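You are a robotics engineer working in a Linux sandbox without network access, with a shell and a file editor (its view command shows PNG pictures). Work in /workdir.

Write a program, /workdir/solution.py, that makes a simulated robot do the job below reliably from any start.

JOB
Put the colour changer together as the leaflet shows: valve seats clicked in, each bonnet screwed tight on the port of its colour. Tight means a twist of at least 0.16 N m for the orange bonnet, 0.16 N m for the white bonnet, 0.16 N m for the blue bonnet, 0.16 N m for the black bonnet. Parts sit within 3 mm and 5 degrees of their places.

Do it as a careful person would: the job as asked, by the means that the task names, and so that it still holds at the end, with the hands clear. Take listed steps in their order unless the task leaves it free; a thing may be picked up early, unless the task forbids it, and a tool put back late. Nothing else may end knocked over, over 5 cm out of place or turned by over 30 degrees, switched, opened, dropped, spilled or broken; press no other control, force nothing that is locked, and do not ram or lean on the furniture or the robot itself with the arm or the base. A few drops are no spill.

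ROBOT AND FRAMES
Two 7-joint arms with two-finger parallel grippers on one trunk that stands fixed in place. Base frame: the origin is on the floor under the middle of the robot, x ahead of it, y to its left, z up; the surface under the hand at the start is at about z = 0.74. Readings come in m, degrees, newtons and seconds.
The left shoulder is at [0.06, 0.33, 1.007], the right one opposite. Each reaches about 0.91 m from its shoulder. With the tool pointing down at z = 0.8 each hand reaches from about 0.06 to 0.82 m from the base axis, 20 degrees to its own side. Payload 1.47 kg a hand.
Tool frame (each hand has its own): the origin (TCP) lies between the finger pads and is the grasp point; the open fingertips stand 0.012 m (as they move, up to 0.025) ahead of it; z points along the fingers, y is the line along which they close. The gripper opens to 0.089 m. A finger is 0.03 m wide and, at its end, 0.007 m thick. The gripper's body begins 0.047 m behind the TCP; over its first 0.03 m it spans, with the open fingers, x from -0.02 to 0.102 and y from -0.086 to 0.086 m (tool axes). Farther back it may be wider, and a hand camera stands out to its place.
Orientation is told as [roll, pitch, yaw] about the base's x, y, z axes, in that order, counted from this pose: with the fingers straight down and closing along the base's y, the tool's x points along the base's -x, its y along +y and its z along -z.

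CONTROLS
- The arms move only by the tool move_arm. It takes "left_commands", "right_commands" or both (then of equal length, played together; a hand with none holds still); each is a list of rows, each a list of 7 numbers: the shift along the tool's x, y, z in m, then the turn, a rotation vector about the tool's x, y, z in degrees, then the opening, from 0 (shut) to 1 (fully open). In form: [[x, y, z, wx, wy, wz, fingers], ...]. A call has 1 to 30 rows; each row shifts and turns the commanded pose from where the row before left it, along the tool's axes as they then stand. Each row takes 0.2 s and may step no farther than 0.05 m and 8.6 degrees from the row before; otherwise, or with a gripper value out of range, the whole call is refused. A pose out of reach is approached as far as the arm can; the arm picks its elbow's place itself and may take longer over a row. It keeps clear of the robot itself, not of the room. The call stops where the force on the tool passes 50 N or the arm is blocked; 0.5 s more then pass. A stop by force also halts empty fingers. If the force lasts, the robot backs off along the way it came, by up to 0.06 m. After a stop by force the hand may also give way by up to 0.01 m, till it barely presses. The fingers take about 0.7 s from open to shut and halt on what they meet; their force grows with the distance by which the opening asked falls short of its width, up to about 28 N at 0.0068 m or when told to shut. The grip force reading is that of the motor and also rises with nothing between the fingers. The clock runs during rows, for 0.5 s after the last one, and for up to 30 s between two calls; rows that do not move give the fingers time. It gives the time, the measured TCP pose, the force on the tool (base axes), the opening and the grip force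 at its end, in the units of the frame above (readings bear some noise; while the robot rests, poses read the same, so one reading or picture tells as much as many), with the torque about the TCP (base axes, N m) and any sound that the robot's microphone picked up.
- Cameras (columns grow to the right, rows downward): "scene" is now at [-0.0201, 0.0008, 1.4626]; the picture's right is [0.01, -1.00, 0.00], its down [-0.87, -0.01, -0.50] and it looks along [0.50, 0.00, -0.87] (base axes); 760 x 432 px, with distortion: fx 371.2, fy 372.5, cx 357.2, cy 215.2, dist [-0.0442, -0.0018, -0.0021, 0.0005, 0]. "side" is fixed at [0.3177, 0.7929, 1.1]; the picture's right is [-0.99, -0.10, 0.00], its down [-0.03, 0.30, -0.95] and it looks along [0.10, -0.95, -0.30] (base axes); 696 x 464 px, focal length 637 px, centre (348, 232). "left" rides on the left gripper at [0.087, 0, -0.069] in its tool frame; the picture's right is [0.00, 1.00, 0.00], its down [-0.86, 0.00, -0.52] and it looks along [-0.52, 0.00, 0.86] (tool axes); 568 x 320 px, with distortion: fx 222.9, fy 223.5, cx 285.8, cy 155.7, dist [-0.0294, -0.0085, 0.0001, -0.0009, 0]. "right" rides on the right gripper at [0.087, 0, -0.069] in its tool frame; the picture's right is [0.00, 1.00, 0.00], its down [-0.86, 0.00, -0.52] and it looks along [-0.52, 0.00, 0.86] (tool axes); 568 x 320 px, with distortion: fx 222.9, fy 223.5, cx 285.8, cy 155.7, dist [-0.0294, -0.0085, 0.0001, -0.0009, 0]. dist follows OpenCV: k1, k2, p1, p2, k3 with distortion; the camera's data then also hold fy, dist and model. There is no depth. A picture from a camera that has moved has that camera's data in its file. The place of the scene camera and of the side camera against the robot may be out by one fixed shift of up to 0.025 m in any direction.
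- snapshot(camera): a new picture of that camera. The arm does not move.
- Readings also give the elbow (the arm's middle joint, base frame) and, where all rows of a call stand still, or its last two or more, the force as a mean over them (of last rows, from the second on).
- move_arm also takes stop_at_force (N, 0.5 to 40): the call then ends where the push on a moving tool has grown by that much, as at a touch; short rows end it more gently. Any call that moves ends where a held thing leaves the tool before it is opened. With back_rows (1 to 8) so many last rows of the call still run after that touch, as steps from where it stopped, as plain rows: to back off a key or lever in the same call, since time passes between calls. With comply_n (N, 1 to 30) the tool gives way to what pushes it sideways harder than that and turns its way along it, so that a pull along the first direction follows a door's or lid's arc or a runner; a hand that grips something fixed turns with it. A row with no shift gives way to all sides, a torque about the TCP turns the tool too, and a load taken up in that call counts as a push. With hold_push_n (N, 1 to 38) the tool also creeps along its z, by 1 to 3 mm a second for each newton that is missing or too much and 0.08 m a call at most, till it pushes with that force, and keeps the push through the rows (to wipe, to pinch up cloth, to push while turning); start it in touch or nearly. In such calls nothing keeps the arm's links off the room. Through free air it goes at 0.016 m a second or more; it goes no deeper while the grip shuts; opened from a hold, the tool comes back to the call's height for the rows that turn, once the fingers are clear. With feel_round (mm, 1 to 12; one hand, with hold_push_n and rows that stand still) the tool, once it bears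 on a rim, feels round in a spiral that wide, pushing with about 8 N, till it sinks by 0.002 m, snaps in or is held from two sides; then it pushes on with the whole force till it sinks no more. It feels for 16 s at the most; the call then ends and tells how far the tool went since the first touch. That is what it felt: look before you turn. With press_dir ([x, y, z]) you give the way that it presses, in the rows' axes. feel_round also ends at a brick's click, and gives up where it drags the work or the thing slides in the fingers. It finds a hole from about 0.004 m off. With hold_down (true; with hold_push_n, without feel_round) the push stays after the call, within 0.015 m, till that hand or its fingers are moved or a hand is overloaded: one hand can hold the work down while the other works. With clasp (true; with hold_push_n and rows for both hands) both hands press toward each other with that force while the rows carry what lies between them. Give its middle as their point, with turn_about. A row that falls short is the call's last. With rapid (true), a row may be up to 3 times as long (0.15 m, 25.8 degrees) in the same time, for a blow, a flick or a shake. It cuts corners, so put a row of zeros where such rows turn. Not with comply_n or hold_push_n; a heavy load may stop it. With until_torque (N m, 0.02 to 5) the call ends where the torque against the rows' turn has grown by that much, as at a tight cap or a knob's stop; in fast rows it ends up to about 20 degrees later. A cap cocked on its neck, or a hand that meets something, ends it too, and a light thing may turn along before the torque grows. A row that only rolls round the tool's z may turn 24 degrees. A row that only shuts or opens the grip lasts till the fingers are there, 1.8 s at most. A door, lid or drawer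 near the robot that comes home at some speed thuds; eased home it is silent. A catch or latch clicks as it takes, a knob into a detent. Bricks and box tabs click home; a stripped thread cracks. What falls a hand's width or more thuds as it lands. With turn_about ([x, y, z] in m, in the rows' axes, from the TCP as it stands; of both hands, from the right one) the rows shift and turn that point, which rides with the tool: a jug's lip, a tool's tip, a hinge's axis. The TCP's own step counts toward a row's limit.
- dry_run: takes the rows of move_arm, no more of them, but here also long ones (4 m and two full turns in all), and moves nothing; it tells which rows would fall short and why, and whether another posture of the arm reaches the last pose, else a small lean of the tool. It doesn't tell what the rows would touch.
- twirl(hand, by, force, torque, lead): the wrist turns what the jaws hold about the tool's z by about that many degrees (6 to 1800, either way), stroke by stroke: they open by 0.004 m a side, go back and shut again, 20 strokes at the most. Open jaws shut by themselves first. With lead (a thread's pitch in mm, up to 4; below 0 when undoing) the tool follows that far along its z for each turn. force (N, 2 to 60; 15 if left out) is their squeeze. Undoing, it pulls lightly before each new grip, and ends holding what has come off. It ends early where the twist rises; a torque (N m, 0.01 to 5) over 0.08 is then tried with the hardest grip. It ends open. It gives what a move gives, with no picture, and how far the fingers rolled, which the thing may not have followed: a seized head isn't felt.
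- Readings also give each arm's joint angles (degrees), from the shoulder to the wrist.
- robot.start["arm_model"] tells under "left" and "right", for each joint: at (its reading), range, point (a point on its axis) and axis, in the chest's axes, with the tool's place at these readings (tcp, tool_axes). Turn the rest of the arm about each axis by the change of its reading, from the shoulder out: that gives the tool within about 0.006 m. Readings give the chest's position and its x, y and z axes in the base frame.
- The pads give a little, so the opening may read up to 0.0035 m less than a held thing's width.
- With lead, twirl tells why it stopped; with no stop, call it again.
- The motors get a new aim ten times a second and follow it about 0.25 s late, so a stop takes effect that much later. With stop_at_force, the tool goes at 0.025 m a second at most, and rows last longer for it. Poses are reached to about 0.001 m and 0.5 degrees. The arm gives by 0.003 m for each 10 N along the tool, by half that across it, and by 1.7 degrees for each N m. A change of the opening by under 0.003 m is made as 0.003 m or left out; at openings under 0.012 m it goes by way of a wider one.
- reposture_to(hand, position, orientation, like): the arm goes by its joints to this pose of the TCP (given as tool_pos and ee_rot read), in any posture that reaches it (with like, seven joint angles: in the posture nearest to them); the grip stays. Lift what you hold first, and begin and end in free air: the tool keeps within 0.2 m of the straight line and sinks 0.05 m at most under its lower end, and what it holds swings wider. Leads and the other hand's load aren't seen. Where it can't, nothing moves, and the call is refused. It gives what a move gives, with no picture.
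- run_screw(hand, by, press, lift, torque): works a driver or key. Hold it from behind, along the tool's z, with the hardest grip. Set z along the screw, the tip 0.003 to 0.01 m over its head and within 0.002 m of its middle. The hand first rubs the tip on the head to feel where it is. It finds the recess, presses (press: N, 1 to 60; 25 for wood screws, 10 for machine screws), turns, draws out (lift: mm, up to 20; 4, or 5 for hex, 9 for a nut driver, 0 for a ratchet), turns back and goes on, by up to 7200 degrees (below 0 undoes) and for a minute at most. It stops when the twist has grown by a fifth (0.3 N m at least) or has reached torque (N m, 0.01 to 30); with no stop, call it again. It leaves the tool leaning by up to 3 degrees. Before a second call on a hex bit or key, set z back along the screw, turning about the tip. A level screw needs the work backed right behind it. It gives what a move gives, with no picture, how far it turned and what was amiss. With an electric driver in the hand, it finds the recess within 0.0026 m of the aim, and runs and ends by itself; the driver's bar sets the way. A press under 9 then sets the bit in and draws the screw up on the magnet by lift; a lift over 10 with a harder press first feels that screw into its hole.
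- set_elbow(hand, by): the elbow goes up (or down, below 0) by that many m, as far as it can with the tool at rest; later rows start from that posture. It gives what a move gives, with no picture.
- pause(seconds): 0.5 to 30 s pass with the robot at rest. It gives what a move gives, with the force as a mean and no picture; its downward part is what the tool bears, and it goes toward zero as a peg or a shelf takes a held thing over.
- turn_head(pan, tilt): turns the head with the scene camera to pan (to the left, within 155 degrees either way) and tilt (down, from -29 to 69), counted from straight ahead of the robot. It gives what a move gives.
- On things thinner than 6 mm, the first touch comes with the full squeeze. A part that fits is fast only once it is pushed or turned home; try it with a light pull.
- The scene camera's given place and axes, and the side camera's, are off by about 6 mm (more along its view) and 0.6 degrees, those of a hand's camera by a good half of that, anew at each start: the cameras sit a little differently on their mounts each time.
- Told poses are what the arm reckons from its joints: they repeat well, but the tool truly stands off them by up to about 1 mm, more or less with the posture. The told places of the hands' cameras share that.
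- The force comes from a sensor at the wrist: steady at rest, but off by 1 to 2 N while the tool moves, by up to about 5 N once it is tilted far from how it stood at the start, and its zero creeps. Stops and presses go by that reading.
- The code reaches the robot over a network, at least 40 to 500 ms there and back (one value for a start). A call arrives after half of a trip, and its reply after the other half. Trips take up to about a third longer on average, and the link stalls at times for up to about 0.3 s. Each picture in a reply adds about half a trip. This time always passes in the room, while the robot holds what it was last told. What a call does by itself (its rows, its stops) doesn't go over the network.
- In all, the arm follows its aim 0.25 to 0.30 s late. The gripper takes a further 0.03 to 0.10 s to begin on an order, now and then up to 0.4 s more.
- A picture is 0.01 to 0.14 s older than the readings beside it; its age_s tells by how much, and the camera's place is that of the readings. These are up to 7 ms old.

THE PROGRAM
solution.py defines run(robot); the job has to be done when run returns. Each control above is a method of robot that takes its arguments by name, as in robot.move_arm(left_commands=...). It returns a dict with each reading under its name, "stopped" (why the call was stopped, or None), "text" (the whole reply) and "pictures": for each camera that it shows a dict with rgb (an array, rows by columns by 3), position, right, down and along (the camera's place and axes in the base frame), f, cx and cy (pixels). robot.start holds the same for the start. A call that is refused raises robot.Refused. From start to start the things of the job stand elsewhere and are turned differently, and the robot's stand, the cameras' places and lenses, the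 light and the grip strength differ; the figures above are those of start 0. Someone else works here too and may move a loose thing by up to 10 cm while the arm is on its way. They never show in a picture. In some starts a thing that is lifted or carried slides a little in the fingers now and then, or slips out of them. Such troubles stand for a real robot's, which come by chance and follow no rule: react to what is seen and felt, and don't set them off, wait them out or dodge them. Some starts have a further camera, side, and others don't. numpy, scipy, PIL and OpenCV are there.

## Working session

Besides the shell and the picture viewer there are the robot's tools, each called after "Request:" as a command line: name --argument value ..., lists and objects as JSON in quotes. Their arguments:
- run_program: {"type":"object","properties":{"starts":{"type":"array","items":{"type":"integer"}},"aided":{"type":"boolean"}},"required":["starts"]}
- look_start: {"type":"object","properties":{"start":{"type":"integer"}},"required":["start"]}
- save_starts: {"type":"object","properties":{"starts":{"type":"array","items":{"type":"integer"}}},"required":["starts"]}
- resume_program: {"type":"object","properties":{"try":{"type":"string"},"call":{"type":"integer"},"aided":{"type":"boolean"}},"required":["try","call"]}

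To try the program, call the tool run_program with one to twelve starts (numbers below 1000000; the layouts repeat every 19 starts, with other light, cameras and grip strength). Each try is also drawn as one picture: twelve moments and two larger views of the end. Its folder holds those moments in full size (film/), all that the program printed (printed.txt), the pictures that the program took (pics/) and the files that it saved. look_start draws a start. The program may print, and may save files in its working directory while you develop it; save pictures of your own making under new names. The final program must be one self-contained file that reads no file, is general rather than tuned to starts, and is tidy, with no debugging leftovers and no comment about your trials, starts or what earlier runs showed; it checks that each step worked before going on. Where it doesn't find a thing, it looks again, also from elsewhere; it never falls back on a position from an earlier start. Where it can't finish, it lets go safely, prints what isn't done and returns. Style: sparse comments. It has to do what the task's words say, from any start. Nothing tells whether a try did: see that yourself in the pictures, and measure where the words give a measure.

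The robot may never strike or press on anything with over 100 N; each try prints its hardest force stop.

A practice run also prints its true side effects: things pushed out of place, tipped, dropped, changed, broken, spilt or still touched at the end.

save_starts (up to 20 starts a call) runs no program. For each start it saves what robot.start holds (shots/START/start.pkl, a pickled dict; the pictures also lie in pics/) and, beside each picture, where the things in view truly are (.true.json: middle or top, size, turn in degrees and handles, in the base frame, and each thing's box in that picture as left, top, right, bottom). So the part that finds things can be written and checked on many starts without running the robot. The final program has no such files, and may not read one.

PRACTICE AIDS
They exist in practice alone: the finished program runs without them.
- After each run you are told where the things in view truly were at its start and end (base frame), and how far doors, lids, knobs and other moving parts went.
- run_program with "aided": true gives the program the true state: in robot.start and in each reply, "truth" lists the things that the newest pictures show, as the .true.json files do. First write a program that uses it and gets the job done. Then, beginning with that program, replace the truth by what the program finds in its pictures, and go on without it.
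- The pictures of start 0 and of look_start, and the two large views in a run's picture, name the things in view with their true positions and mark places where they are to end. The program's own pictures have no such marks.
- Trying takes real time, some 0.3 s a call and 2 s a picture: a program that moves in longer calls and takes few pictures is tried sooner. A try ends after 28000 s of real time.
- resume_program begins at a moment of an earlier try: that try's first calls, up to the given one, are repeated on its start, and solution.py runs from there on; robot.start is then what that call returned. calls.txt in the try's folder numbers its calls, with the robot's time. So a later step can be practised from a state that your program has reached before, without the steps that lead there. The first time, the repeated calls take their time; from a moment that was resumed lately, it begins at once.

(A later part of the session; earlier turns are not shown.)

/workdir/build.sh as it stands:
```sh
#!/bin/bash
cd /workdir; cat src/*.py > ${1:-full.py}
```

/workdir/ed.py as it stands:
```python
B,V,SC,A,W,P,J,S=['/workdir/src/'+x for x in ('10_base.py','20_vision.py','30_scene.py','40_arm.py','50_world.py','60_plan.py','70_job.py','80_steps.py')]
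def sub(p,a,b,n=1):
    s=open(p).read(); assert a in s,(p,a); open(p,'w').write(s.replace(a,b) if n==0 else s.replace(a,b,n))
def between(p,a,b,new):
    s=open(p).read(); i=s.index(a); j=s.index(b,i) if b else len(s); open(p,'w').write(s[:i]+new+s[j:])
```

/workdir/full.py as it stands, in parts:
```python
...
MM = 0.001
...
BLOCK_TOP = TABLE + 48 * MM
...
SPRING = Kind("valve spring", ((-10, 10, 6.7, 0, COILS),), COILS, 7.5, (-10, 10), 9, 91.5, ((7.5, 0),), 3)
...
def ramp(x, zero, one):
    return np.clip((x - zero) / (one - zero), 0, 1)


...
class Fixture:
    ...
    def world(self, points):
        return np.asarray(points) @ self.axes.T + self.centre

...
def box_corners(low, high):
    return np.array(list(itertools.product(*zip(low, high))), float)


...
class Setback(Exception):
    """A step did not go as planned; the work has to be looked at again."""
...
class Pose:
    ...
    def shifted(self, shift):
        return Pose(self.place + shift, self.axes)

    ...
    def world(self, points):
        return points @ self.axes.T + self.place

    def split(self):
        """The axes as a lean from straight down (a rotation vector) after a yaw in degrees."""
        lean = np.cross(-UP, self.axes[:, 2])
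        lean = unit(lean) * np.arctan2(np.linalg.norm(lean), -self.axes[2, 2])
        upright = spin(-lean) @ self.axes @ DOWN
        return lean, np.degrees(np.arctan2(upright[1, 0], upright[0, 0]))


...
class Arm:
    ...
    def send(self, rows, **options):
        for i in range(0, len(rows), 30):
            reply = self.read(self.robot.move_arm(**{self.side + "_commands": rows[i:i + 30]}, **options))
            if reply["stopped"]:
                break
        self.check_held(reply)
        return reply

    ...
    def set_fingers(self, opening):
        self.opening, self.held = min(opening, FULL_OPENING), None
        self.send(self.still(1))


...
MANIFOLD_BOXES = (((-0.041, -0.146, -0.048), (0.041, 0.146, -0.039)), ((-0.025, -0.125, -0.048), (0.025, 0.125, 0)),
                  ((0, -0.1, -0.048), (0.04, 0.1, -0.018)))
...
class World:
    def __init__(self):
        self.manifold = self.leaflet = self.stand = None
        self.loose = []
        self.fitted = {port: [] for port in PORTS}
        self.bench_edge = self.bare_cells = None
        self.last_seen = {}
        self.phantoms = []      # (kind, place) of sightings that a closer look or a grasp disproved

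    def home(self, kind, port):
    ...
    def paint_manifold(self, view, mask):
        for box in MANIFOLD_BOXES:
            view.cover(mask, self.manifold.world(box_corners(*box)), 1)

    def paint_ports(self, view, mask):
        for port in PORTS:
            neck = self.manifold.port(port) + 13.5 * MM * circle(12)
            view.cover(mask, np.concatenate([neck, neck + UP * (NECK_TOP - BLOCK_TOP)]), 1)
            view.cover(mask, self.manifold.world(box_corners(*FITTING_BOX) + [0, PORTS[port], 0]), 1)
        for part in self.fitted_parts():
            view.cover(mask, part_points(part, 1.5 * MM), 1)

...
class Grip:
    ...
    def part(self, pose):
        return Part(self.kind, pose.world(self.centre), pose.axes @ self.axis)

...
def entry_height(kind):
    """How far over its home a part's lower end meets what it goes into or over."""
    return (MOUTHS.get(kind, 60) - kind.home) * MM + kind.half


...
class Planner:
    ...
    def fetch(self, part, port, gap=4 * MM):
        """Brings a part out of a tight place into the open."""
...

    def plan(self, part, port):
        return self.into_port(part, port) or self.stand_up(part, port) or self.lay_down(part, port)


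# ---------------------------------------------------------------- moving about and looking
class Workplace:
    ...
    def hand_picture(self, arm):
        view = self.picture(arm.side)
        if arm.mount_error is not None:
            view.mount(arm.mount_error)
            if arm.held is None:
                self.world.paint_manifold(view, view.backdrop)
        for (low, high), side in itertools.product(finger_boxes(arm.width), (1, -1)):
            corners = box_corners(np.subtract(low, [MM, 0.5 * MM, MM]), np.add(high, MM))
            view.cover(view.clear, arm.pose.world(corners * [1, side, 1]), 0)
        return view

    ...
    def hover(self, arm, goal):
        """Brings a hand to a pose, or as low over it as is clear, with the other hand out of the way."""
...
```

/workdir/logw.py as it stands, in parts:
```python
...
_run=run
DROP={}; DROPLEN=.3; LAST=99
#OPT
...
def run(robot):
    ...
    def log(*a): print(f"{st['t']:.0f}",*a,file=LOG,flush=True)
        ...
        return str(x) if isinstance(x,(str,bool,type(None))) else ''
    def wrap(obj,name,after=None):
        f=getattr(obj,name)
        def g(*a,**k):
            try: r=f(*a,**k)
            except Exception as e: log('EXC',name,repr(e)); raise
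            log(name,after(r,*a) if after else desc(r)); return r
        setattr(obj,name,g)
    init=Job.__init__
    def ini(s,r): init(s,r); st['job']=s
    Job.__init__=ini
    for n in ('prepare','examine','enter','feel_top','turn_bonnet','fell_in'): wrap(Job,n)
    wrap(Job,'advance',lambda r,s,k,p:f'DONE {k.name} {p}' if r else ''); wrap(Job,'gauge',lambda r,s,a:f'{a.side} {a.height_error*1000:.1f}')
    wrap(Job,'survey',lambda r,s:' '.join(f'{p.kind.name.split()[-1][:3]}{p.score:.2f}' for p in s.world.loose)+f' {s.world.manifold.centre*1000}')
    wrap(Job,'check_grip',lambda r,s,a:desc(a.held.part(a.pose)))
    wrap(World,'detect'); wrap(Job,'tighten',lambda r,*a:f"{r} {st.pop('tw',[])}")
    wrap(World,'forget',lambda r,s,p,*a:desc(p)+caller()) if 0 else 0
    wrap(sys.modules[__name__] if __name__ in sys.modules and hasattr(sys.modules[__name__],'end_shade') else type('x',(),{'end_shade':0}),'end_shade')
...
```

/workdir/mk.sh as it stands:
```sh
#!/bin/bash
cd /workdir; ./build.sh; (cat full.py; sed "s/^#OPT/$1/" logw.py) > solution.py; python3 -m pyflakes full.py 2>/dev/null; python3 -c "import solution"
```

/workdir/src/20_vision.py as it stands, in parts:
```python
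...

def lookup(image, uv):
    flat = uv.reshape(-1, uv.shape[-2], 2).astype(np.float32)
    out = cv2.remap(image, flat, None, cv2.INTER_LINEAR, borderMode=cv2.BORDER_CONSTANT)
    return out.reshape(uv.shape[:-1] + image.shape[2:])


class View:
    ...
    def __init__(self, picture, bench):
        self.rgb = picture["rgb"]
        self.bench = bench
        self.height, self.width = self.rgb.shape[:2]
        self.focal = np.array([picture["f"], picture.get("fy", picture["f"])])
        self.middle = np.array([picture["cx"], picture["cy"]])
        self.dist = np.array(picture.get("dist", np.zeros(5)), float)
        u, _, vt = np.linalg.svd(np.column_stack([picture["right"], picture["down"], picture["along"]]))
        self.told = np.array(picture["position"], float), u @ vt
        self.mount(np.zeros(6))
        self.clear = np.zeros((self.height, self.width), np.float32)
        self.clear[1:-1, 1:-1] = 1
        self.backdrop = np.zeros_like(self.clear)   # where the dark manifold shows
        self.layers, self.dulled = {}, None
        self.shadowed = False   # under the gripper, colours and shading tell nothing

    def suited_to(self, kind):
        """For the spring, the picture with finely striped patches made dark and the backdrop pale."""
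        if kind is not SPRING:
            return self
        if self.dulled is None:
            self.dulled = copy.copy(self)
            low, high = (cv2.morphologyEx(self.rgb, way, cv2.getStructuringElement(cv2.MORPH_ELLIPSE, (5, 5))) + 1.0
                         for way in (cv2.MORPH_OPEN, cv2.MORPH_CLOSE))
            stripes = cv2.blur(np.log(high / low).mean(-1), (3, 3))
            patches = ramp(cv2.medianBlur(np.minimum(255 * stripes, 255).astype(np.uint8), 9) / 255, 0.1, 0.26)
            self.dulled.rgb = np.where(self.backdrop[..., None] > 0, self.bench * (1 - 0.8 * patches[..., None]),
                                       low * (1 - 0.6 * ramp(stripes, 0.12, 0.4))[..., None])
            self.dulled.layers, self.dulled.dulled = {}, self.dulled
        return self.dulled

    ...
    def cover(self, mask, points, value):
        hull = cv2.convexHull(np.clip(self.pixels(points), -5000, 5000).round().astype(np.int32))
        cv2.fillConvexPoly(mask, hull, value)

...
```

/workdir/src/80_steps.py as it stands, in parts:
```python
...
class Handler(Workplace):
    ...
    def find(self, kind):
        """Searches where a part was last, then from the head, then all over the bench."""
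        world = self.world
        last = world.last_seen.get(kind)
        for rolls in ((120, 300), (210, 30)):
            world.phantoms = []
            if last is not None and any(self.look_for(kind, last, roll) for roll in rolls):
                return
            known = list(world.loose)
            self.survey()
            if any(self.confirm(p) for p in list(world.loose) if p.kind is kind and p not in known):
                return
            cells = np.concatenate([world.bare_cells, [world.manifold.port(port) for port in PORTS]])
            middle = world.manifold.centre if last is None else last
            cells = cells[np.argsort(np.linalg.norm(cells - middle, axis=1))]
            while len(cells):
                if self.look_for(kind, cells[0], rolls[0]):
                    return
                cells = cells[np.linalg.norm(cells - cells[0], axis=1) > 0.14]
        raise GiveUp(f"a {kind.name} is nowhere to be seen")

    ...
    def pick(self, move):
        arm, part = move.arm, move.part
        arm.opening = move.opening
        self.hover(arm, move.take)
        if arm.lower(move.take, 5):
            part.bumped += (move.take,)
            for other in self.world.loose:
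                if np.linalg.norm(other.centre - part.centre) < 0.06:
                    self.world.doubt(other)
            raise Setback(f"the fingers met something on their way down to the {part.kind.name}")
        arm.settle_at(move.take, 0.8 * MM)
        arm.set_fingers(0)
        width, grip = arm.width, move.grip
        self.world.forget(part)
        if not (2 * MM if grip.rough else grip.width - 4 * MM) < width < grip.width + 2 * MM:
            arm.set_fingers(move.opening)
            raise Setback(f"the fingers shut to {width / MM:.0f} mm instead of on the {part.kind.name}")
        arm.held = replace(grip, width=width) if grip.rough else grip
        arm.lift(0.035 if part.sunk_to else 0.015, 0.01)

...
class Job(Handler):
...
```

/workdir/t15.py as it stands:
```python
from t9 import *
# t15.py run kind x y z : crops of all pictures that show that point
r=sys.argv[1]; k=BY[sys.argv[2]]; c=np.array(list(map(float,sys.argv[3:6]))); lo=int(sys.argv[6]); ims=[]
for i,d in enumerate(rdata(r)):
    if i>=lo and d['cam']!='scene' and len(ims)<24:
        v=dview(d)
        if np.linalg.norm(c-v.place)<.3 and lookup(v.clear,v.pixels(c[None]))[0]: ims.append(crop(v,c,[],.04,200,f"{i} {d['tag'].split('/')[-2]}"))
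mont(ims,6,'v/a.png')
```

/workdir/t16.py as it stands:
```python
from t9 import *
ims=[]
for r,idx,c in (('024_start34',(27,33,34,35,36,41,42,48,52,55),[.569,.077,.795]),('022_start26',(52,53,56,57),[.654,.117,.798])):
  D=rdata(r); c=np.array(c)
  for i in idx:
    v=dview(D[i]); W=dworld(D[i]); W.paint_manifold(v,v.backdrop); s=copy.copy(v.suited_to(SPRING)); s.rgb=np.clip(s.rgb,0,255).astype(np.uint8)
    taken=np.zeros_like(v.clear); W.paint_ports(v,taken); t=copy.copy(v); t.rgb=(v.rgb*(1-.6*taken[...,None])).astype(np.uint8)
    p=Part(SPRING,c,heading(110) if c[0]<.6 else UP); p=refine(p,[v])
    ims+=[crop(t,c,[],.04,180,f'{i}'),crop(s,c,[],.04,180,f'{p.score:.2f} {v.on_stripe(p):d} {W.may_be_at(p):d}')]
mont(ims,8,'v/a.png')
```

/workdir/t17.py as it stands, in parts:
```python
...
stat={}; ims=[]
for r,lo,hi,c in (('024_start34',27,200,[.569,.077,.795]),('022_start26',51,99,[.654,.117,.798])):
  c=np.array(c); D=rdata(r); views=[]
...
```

View /workdir/v/a.png

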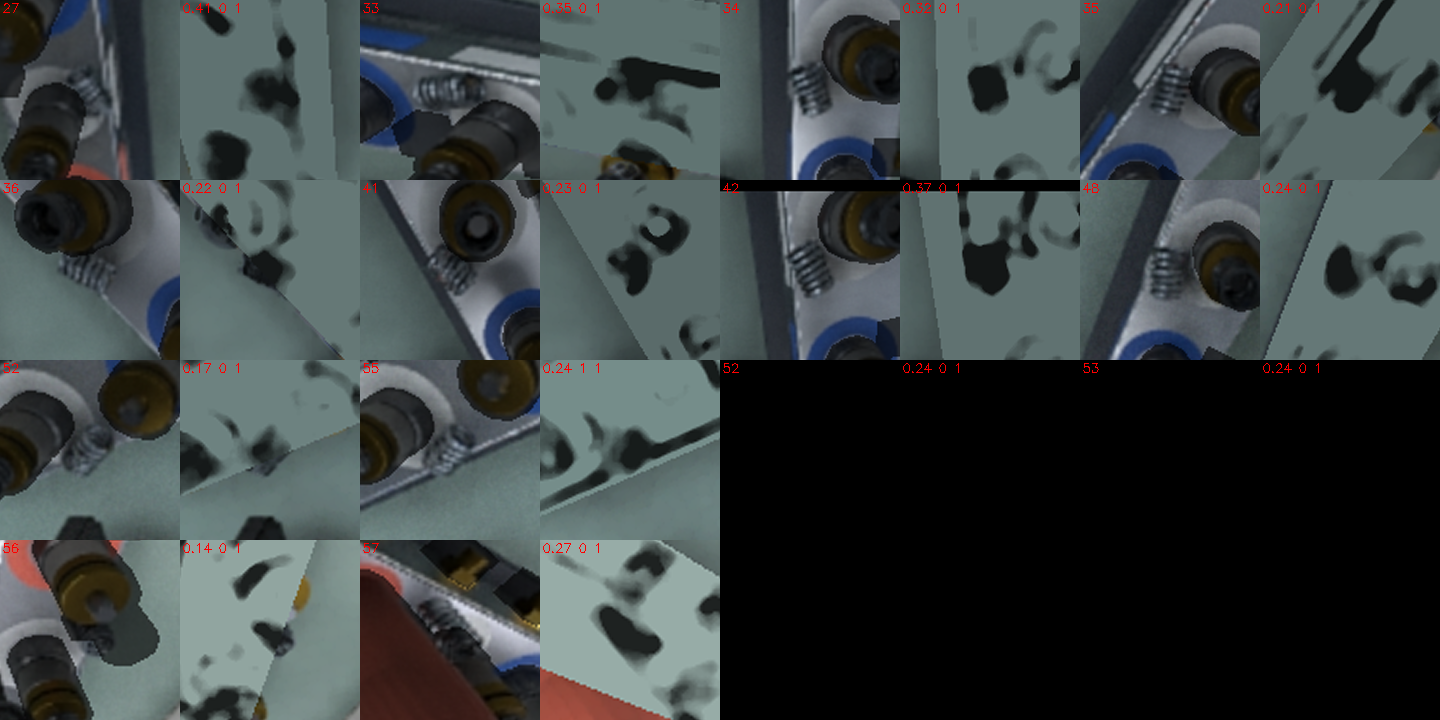

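```bash
cd /workdir; cat > /tmp/e6.py <<'EOF'
import sys; sys.path.insert(0,'/workdir')
from ed import *
sub(P,'''    def plan(self, part, port):
''','''    def plan(self, part, port):
        if part.kind is SPRING and part.centre[2] > BLOCK_TOP:
            return self.fetch(part, port, 6 * MM)
''')
sub(W,'''        self.phantoms = []      # (kind, place) of sightings that a closer look or a grasp disproved
''','''        self.phantoms = []      # (kind, place) of sightings that a closer look disproved
        self.misses = []        # (kind, place) where the fingers shut on nothing
''')
sub(S,'''        for rolls in ((120, 300), (210, 30)):
            world.phantoms = []
''','''        duds = [(k, place) for k, place in world.misses
                if sum(k is other and np.linalg.norm(place - p) < 0.012 for other, p in world.misses) > 1]
        for rolls, world.phantoms in (((120, 300), duds), ((210, 30), [])):
''')
sub(S,'''            arm.set_fingers(move.opening)
            raise Setback(f"the fingers shut to''','''            self.world.misses += [(part.kind, part.centre)] * (width < 2 * MM)
            arm.set_fingers(move.opening)
            raise Setback(f"the fingers shut to''')
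sub('/workdir/logw.py','''    init=Job.__init__
''','''    init=Job.__init__; ent=Job.enter
    def enter(s,move,port):
        a=move.arm; n=move.grip.kind.name.split()[-1]
        if rng.uniform()<NEAR.get(n,0) and st.setdefault('nd',{}).get(n,0)<MAXN:
            st['nd'][n]=st['nd'].get(n,0)+1
            s.hover(a,move.put.shifted(np.array([rng.uniform(-.025,.005),rng.uniform(-.02,.02),entry_height(move.grip.kind)]))); log('TESTDROP near')
            a.send([[0]*6+[a.held.width/.089+.09]]*3); a.send([[0]*7])
        return ent(s,move,port)
    Job.enter=enter
''')
sub('/workdir/logw.py','DROP={};','NEAR={}; MAXN=2; DROP={};')
EOF
python3 /tmp/e6.py; sed -i 's/for rolls, world.phantoms in (((120, 300), duds), ((210, 30), \[\])):/for rolls, ruled_out in (((120, 300), duds), ((210, 30), [])):\n            world.phantoms = ruled_out/' src/80_steps.py; ./mk.sh "NEAR=dict(spring=.7);LAST=9"; grep -n "def find" -A14 src/80_steps.py | head -20
```

```text
64:    def find(self, kind):
65-        """Searches where a part was last, then from the head, then all over the bench."""
66-        world = self.world
67-        last = world.last_seen.get(kind)
68-        duds = [(k, place) for k, place in world.misses
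69-                if sum(k is other and np.linalg.norm(place - p) < 0.012 for other, p in world.misses) > 1]
70-        for rolls, ruled_out in (((120, 300), duds), ((210, 30), [])):
71-            world.phantoms = ruled_out
72-            if last is not None and any(self.look_for(kind, last, roll) for roll in rolls):
73-                return
74-            known = list(world.loose)
75-            self.survey()
76-            if any(self.confirm(p) for p in list(world.loose) if p.kind is kind and p not in known):
77-                return
78-            cells = np.concatenate([world.bare_cells, [world.manifold.port(port) for port in PORTS]])
```

Request:
run_program --starts '[34,38,41,43]' --aided true

```text
start 34: the program ran to its end; ended at 639 s after 425 calls; force stops 0; side effects: none; picture: runs/025_start34/film.png
truly, at the start (base frame, m): piston needle middle [0.407, -0.021, 0.772], turned 104.0 degrees; valve spring middle [0.361, -0.033, 0.76], turned 104.0 degrees; piston needle middle [0.419, -0.07, 0.772], turned 104.0 degrees; valve spring middle [0.373, -0.081, 0.76], turned 104.0 degrees; piston needle middle [0.431, -0.118, 0.772], turned 104.0 degrees; valve spring middle [0.385, -0.13, 0.76], turned 104.0 degrees; paint strainer middle [0.433, 0.063, 0.766], turned 34.0 degrees; valve seat middle [0.602, -0.116, 0.752], turned -53.0 degrees; valve seat middle [0.496, -0.103, 0.752], turned 44.0 degrees; valve seat middle [0.51, 0.146, 0.752], turned -136.0 degrees; orange bonnet middle [0.443, 0.136, 0.757], turned 11.0 degrees; white bonnet middle [0.426, 0.356, 0.757], turned 178.0 degrees; blue bonnet middle [0.411, 0.257, 0.757], turned 105.0 degrees; black bonnet middle [0.514, -0.019, 0.757], turned 78.0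 degrees; needle stand middle [0.396, -0.076, 0.757], turned -76.0 degrees; red sample middle [0.637, -0.3, 0.755], turned -87.0 degrees
truly, at the end (base frame, m): piston needle middle [0.588, 0.153, 0.81], turned 134.0 degrees; valve spring middle [0.588, 0.153, 0.832], turned 134.0 degrees; piston needle middle [0.588, 0.091, 0.81], turned 131.0 degrees; valve spring middle [0.588, 0.092, 0.832], turned -19.0 degrees; piston needle middle [0.588, 0.029, 0.81], turned 118.0 degrees; valve spring middle [0.588, 0.03, 0.832], turned 135.0 degrees; paint strainer middle [0.433, 0.063, 0.766], turned 34.0 degrees; valve seat middle [0.588, 0.091, 0.8], turned -42.0 degrees; valve seat middle [0.588, 0.029, 0.8], turned 58.0 degrees; valve seat middle [0.588, 0.153, 0.8], turned -129.0 degrees; orange bonnet middle [0.443, 0.136, 0.757], turned 11.0 degrees; white bonnet middle [0.426, 0.356, 0.757], turned 178.0 degrees; blue bonnet middle [0.411, 0.257, 0.757], turned 105.0 degrees; black bonnet middle [0.514, -0.019, 0.757], turned 78.0 degrees; primed cover middle [0.633, 0.5, 0.755], turned -93.0 degrees; sample box right side middle [0.623, -0.553, 0.741], turned to 0.0 degrees (shut 90.0, open 0.0)
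truly, parts that move: sample box right side turns from 90 (shut) to 0 (open) degrees: 0 at the start, 0 to 0 on the way, 0 at the end
Setback with the valve spring for the white port: the valve spring slipped out of the left hand
Setback with the valve spring for the white port: the valve spring slipped out of the left hand
The colour changer is put together.

start 38: the program ran to its end; ended at 2410 s after 1620 calls; force stops 0; side effects: none; picture: runs/025_start38/film.png
truly, at the start (base frame, m): piston needle middle [0.337, -0.147, 0.772], turned 93.0 degrees; valve spring middle [0.289, -0.15, 0.76], turned 93.0 degrees; piston needle middle [0.34, -0.197, 0.772], turned 93.0 degrees; valve spring middle [0.292, -0.2, 0.76], turned 93.0 degrees; piston needle middle [0.343, -0.247, 0.772], turned 93.0 degrees; valve spring middle [0.295, -0.25, 0.76], turned 93.0 degrees; paint strainer middle [0.397, 0.131, 0.766], turned -70.0 degrees; valve seat middle [0.404, 0.202, 0.752], turned -167.0 degrees; valve seat middle [0.242, 0.059, 0.752], turned 172.0 degrees; valve seat middle [0.409, -0.185, 0.752], turned 56.0 degrees; orange bonnet middle [0.324, 0.075, 0.757], turned -6.0 degrees; white bonnet middle [0.295, -0.062, 0.757], turned 157.0 degrees; blue bonnet middle [0.449, 0.259, 0.757], turned -91.0 degrees; black bonnet middle [0.385, -0.022, 0.757], turned 29.0 degrees; needle stand middle [0.316, -0.198, 0.757], turned -87.0 degrees; red sample middle [0.537, -0.4, 0.755], turned -87.0 degrees
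truly, at the end (base frame, m): piston needle middle [0.488, 0.053, 0.81], turned 109.0 degrees; valve spring middle [0.474, 0.038, 0.798], turned 116.0 degrees; piston needle middle [0.489, -0.008, 0.81], turned 107.0 degrees; valve spring middle [0.488, 0.053, 0.832], turned 132.0 degrees; piston needle middle [0.488, -0.071, 0.81], turned 109.0 degrees; valve spring middle [0.489, -0.008, 0.832], turned 124.0 degrees; paint strainer middle [0.391, 0.139, 0.766], turned -70.0 degrees; valve seat middle [0.488, 0.053, 0.8], turned -173.0 degrees; valve seat middle [0.488, -0.071, 0.8], turned 142.0 degrees; valve seat middle [0.488, -0.009, 0.8], turned 72.0 degrees; orange bonnet middle [0.324, 0.075, 0.757], turned -6.0 degrees; white bonnet middle [0.295, -0.062, 0.757], turned 157.0 degrees; blue bonnet middle [0.449, 0.259, 0.757], turned -91.0 degrees; black bonnet middle [0.385, -0.022, 0.757], turned 29.0 degrees; primed cover middle [0.533, 0.51, 0.755], turned -88.0 degrees; sample box right front ear middle [0.523, -0.556, 0.741], turned to -0.0 degrees (shut 90.0, open 0.0)
truly, parts that move: sample box right front ear turns from 90 (shut) to 0 (open) degrees: -0 at the start, -0 to -0 on the way, -0 at the end
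Setback with the valve spring for the orange port: the valve spring slipped out of the left hand
Setback with the valve spring for the orange port: the valve spring slipped out of the left hand
Stopped: a valve spring is nowhere to be seen. Not done: valve spring (blue port)

start 41: the program ran to its end; ended at 1517 s after 1149 calls; force stops 0; side effects: none; picture: runs/025_start41/film.png
truly, at the start (base frame, m): piston needle middle [0.491, -0.153, 0.772], turned 92.0 degrees; valve spring middle [0.443, -0.155, 0.76], turned 92.0 degrees; piston needle middle [0.493, -0.203, 0.772], turned 92.0 degrees; valve spring middle [0.445, -0.205, 0.76], turned 92.0 degrees; piston needle middle [0.495, -0.253, 0.772], turned 92.0 degrees; valve spring middle [0.447, -0.255, 0.76], turned 92.0 degrees; paint strainer middle [0.523, 0.093, 0.766], turned -155.0 degrees; valve seat middle [0.491, 0.136, 0.752], turned -60.0 degrees; valve seat middle [0.488, -0.082, 0.752], turned 132.0 degrees; valve seat middle [0.547, -0.01, 0.752], turned 133.0 degrees; orange bonnet middle [0.665, 0.203, 0.757], turned 104.0 degrees; white bonnet middle [0.467, 0.034, 0.757], turned 152.0 degrees; blue bonnet middle [0.591, -0.229, 0.757], turned -66.0 degrees; black bonnet middle [0.374, 0.084, 0.757], turned 117.0 degrees; needle stand middle [0.469, -0.204, 0.757], turned -88.0 degrees; red sample middle [0.687, -0.4, 0.755], turned -87.0 degrees
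truly, at the end (base frame, m): piston needle middle [0.638, 0.054, 0.81], turned 115.0 degrees; valve spring middle [0.638, -0.07, 0.832], turned 1.0 degrees; piston needle middle [0.638, -0.009, 0.81], turned 108.0 degrees; valve spring middle [0.639, 0.055, 0.832], turned 111.0 degrees; piston needle middle [0.638, -0.07, 0.81], turned 107.0 degrees; valve spring middle [0.639, -0.009, 0.832], turned 121.0 degrees; paint strainer middle [0.523, 0.093, 0.766], turned -155.0 degrees; valve seat middle [0.638, -0.071, 0.8], turned -78.0 degrees; valve seat middle [0.638, -0.009, 0.8], turned 149.0 degrees; valve seat middle [0.638, 0.053, 0.8], turned 149.0 degrees; orange bonnet middle [0.665, 0.203, 0.757], turned 104.0 degrees; white bonnet middle [0.456, 0.014, 0.758], turned -118.0 degrees; blue bonnet middle [0.591, -0.229, 0.757], turned -66.0 degrees; black bonnet middle [0.374, 0.084, 0.757], turned 117.0 degrees; primed cover middle [0.683, 0.51, 0.755], turned -88.0 degrees
Setback with the valve spring for the orange port: the valve spring slipped out of the right hand
Setback with the valve spring for the orange port: the valve spring slipped out of the left hand
The colour changer is put together.

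start 43: the program ran to its end; ended at 1344 s after 925 calls; force stops 0; side effects: none; picture: runs/025_start43/film.png
truly, at the start (base frame, m): piston needle middle [0.506, -0.111, 0.772], turned 86.0 degrees; valve spring middle [0.458, -0.107, 0.76], turned 86.0 degrees; piston needle middle [0.502, -0.161, 0.772], turned 86.0 degrees; valve spring middle [0.454, -0.157, 0.76], turned 86.0 degrees; piston needle middle [0.498, -0.211, 0.772], turned 86.0 degrees; valve spring middle [0.45, -0.207, 0.76], turned 86.0 degrees; paint strainer middle [0.378, 0.312, 0.766], turned -41.0 degrees; valve seat middle [0.333, -0.08, 0.752], turned 91.0 degrees; valve seat middle [0.345, 0.03, 0.752], turned -103.0 degrees; valve seat middle [0.367, -0.155, 0.752], turned -62.0 degrees; orange bonnet middle [0.518, 0.258, 0.757], turned 42.0 degrees; white bonnet middle [0.379, 0.119, 0.757], turned 59.0 degrees; blue bonnet middle [0.5, -0.049, 0.758], turned -123.0 degrees; black bonnet middle [0.438, -0.009, 0.757], turned 49.0 degrees; needle stand middle [0.478, -0.159, 0.757], turned -94.0 degrees; red sample middle [0.637, -0.35, 0.755], turned -87.0 degrees
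truly, at the end (base frame, m): piston needle middle [0.588, 0.103, 0.81], turned 100.0 degrees; valve spring middle [0.449, 0.008, 0.751], turned -43.0 degrees; piston needle middle [0.588, 0.041, 0.81], turned 101.0 degrees; valve spring middle [0.454, -0.157, 0.76], turned 86.0 degrees; piston needle middle [0.587, -0.021, 0.81], turned 101.0 degrees; valve spring middle [0.45, -0.207, 0.76], turned 86.0 degrees; paint strainer middle [0.378, 0.312, 0.766], turned -41.0 degrees; valve seat middle [0.588, 0.041, 0.8], turned 120.0 degrees; valve seat middle [0.588, 0.103, 0.8], turned -72.0 degrees; valve seat middle [0.588, -0.021, 0.8], turned -31.0 degrees; orange bonnet middle [0.518, 0.258, 0.757], turned 42.0 degrees; white bonnet middle [0.379, 0.119, 0.757], turned 59.0 degrees; blue bonnet middle [0.5, -0.049, 0.758], turned -123.0 degrees; black bonnet middle [0.436, -0.007, 0.757], turned 138.0 degrees; primed cover middle [0.633, 0.56, 0.755], turned -88.0 degrees; sample box right front ear middle [0.623, -0.506, 0.741], turned to -0.0 degrees (shut 90.0, open 0.0)
truly, parts that move: sample box right front ear turns from 90 (shut) to 0 (open) degrees: -0 at the start, -0 to -0 on the way, -0 at the end
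Setback with the valve spring for the orange port: the valve spring slipped out of the left hand
Setback with the valve spring for the orange port: the fingers shut to 0 mm instead of on the valve spring
Setback with the valve spring for the orange port: the valve spring slipped out of the left hand
Stopped: a valve spring is nowhere to be seen. Not done: valve spring (orange port), valve spring (white port), valve spring (blue port)
```

```bash
cd /workdir; grep -E "TESTDROP|detect|examine [<N]|prepare <|EXC|DONE" runs/025_start38/log.txt | awk '/DONE piston needle blue/{f=1} f' | sed -E 's/ tilt [0-9/]+//g; s/valve spring/S/g' | cut -c1-200 | head -50; python3 t15.py 025_start38 "valve spring" .474 .038 .798 40
```

```text
450 advance DONE piston needle blue
466 prepare <move left sl0 L0 op26 port1 short0 c1.4 roll 259>258 put[488.8  52.2 857.5] <S [ 291.5 -150.9  759.7] t0 s0.84 err [ 1.5 -0.9 -0.3]>>
480 TESTDROP near
482 EXC enter Setback('the S slipped out of the left hand')
482 EXC advance Setback('the S slipped out of the left hand')
498 detect <S [615.7 380.3 747.5] t90 s0.58 err [141.7 342.3 -50.5]> <S [528.8 372.2 750. ] t0 s0.47 err [ 54.8 334.2 -48. ]> <S [200.9 -14.8 747.5] t90 s0.39 err [-92.1 184.2 -12.5]>
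513 examine None
516 detect <S [199.1 118.3 747.5] t90 s0.33 err [-274.9   80.3  -50.5]> <S [ 350.6 -129.8  747.5] t90 s0.29 err [ 57.6  69.2 -12.5]>
526 examine None
542 examine None
548 detect <S [ 348.1 -198.6  750. ] t0 s0.57 err [ 55.1   0.4 -10. ]>
562 examine None
568 detect <S [455.4  44.  758.9] t0 s0.35 err [-18.6   6.  -39.1]> <S [526.6 379.8 747.5] t90 s0.36 err [ 52.6 341.8 -50.5]>
583 examine None
604 examine None
611 detect <S [462.2  -8.8 795.5] t90 s0.20 err [-11.8 -46.8  -2.5]>
635 examine None
639 detect <S [467.   42.9 798. ] t0 s0.23 err [-7.   4.9 -0. ]>
659 examine None
663 detect <S [441.   36.6 759. ] t0 s0.43 err [-33.   -1.4 -39. ]> <S [608.1 372.4 750. ] t0 s0.42 err [134.1 334.4 -48. ]>
684 examine None
703 examine None
715 detect <S [202.6  89.1 747.5] t90 s0.37 err [-271.4   51.1  -50.5]>
728 examine None
737 detect <S [193.3 -77.8 750. ] t0 s0.28 err [-99.7 121.2 -10. ]> <S [192.7 -48.6 747.5] t90 s0.28 err [-100.3  150.4  -12.5]> <S [192.8 -62.4 750. ] t0 s0.22 err [-100.2  136.6  -10. ]>
757 examine None
770 examine None
791 examine None
804 detect <S [468.2 101.7 758.9] t0 s0.33 err [ -5.8  63.7 -39.1]>
820 examine None
828 detect <S [191.3 429.  750. ] t0 s0.31 err [-282.7  391.   -48. ]>
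828 EXC examine Setback("the right hand can't look there")
833 detect 
843 detect <S [535.1 369.2 747.5] t90 s0.39 err [ 61.1 331.2 -50.5]>
855 examine None
871 detect <S [535.   22.4 747.5] t90 s0.57 err [ 61.  -15.6 -50.5]>
875 detect 
879 detect 
884 detect 
888 detect <S [201.8 254.4 750. ] t0 s0.29 err [-272.2  216.4  -48. ]>
892 detect 
898 detect <S [446.1  39.7 747.5] t90 s0.40 err [-27.9   1.7 -50.5]> <S [471.2 251.5 747.5] t90 s0.26 err [ -2.8 213.5 -50.5]>
923 examine None
934 examine None
941 detect <S [612.  367.6 750. ] t0 s0.35 err [138.  329.6 -48. ]> <S [530.3 373.2 747.5] t90 s0.38 err [ 56.3 335.2 -50.5]> <S [455.8   4.8 795.5] t90 s0.22 err [-18.2 -33.2  -2.5]>
952 examine None
967 examine <S [412.   -9.7 757.1] t14 s0.27 err [-62.  -47.7 -40.9]>
977 prepare <move left sl0 L0 op26 port1 short0 c1.5 roll 201>198 put[488.8  52.2 857.5] <S [ 293.6 -200.8  760. ] t0 s0.80 err [ 0.6 -1.8  0. ]>>
989 TESTDROP near
992 EXC enter Setback('the S slipped out of the left hand')
```

View /workdir/v/a.png

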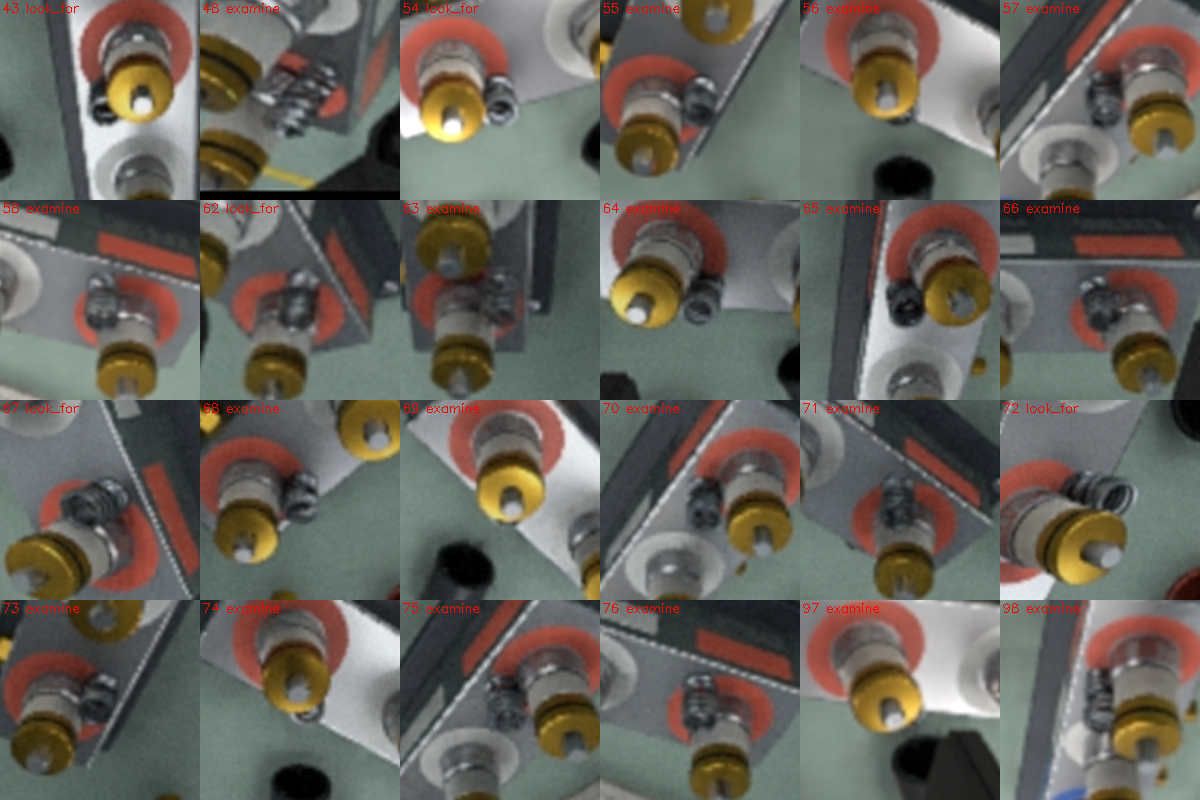

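```bash
cd /workdir; cat > /tmp/e7.py <<'EOF'
import sys; sys.path.insert(0,'/workdir')
from ed import *
between(V,'''            low, high = (cv2.morph''','''            self.dulled.layers, self''','''            low, high = (cv2.morphologyEx(self.rgb, way, disc(5)) + 1.0 for way in (cv2.MORPH_OPEN, cv2.MORPH_CLOSE))
            stripes = cv2.blur(np.log(high / low).mean(-1), (3, 3))
            patches = ramp(cv2.medianBlur(np.minimum(255 * stripes, 255).astype(np.uint8), 9) / 255, 0.1, 0.26)
            value = np.log(low.max(-1)).astype(np.float32)
            darker = cv2.morphologyEx(np.where(self.backdrop > 1, value, np.float32(0)), cv2.MORPH_CLOSE, disc(31)) - value
            spots = cv2.morphologyEx(ramp(darker, 0.2, 0.55) * (self.backdrop > 0), cv2.MORPH_OPEN, disc(5))
            patches = cv2.morphologyEx(np.maximum(patches, spots), cv2.MORPH_OPEN, disc(7))
            self.dulled.rgb = np.where(self.backdrop[..., None] > 0, self.bench * (1 - 0.8 * patches[..., None]),
                                       low * (1 - 0.6 * ramp(stripes, 0.12, 0.4))[..., None])
''')
sub(V,'''def lookup(''','''def disc(size):
    return cv2.getStructuringElement(cv2.MORPH_ELLIPSE, (size, size))


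def lookup(''')
sub(V,"# where the dark manifold shows","# 1 on the manifold, 2 on its top")
sub(W,'''    def paint_ports(''','''    def paint_backdrop(self, view):
        self.paint_manifold(view, view.backdrop)
        view.cover(view.backdrop, self.manifold.world(box_corners(*MANIFOLD_BOXES[1]) * [1, 1, 0]), 2)

    def paint_ports(''')
sub(J,"self.world.paint_manifold(view, view.backdrop)","self.world.paint_backdrop(view)")
EOF
python3 /tmp/e7.py; ./build.sh; sed -i "s/W.paint_manifold(v,v.backdrop)/W.paint_backdrop(v)/; s/('022_start26',51,99,\[.654,.117,.798\])/('025_start38',40,130,[.474,.038,.798])/; s/('022_start26',(52,53,56,57),\[.654,.117,.798\])/('025_start38',(43,54,55,57,58,62,64,65,66,67,68,70,71,73),[.474,.038,.798])/" t16.py t17.py; python3 t17.py; python3 t16.py
```

```text
[-3.8  2.7  1.8] [-0.    0.01  1.  ] 0.3
[ 2.2 -1.7  1.5] [-0. -0.  1.] 0.28
[-0.8  1.8 -0.7] [-0.43  0.9  -0.  ] 0.24
[ 0.  -0.2 -0.8] [ 0.09 -0.15  0.98] 0.32
[-4.2  4.6  3.2] [ 0.55  0.83 -0.06] 0.23
None None None
[0.4 2.7 1.1] [-0.1   0.98  0.19] 0.31
[-1.  -0.3  0.2] [ 1.   -0.04 -0.  ] 0.24
[ 0.7 -3.2  0.2] [-0.15  0.99 -0.  ] 0.26
[ 0.6  2.9 -1.7] [0.98 0.14 0.15] 0.26
[ 1.8  1.1 -1.2] [-0.01 -0.    1.  ] 0.28
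[ 1.5  0.  -1.3] [0. 0. 1.] 0.24
[2.  0.7 0.3] [-0. -0.  1.] 0.39
[2.2 0.7 0.1] [-0. -0.  1.] 0.28
[ 2.2  0.9 -0.7] [-0.2  -0.08  0.98] 0.37
[ 5.4  1.1 -1.5] [-0.89  0.46  0.  ] 0.26
[ 2.  -0.8 -0.5] [-0.  0.  1.] 0.36
024_start34 hit 65 0.37
024_start34 false 65 1.49
025_start38 hit 35 0.31
025_start38 false 35 2.06
```

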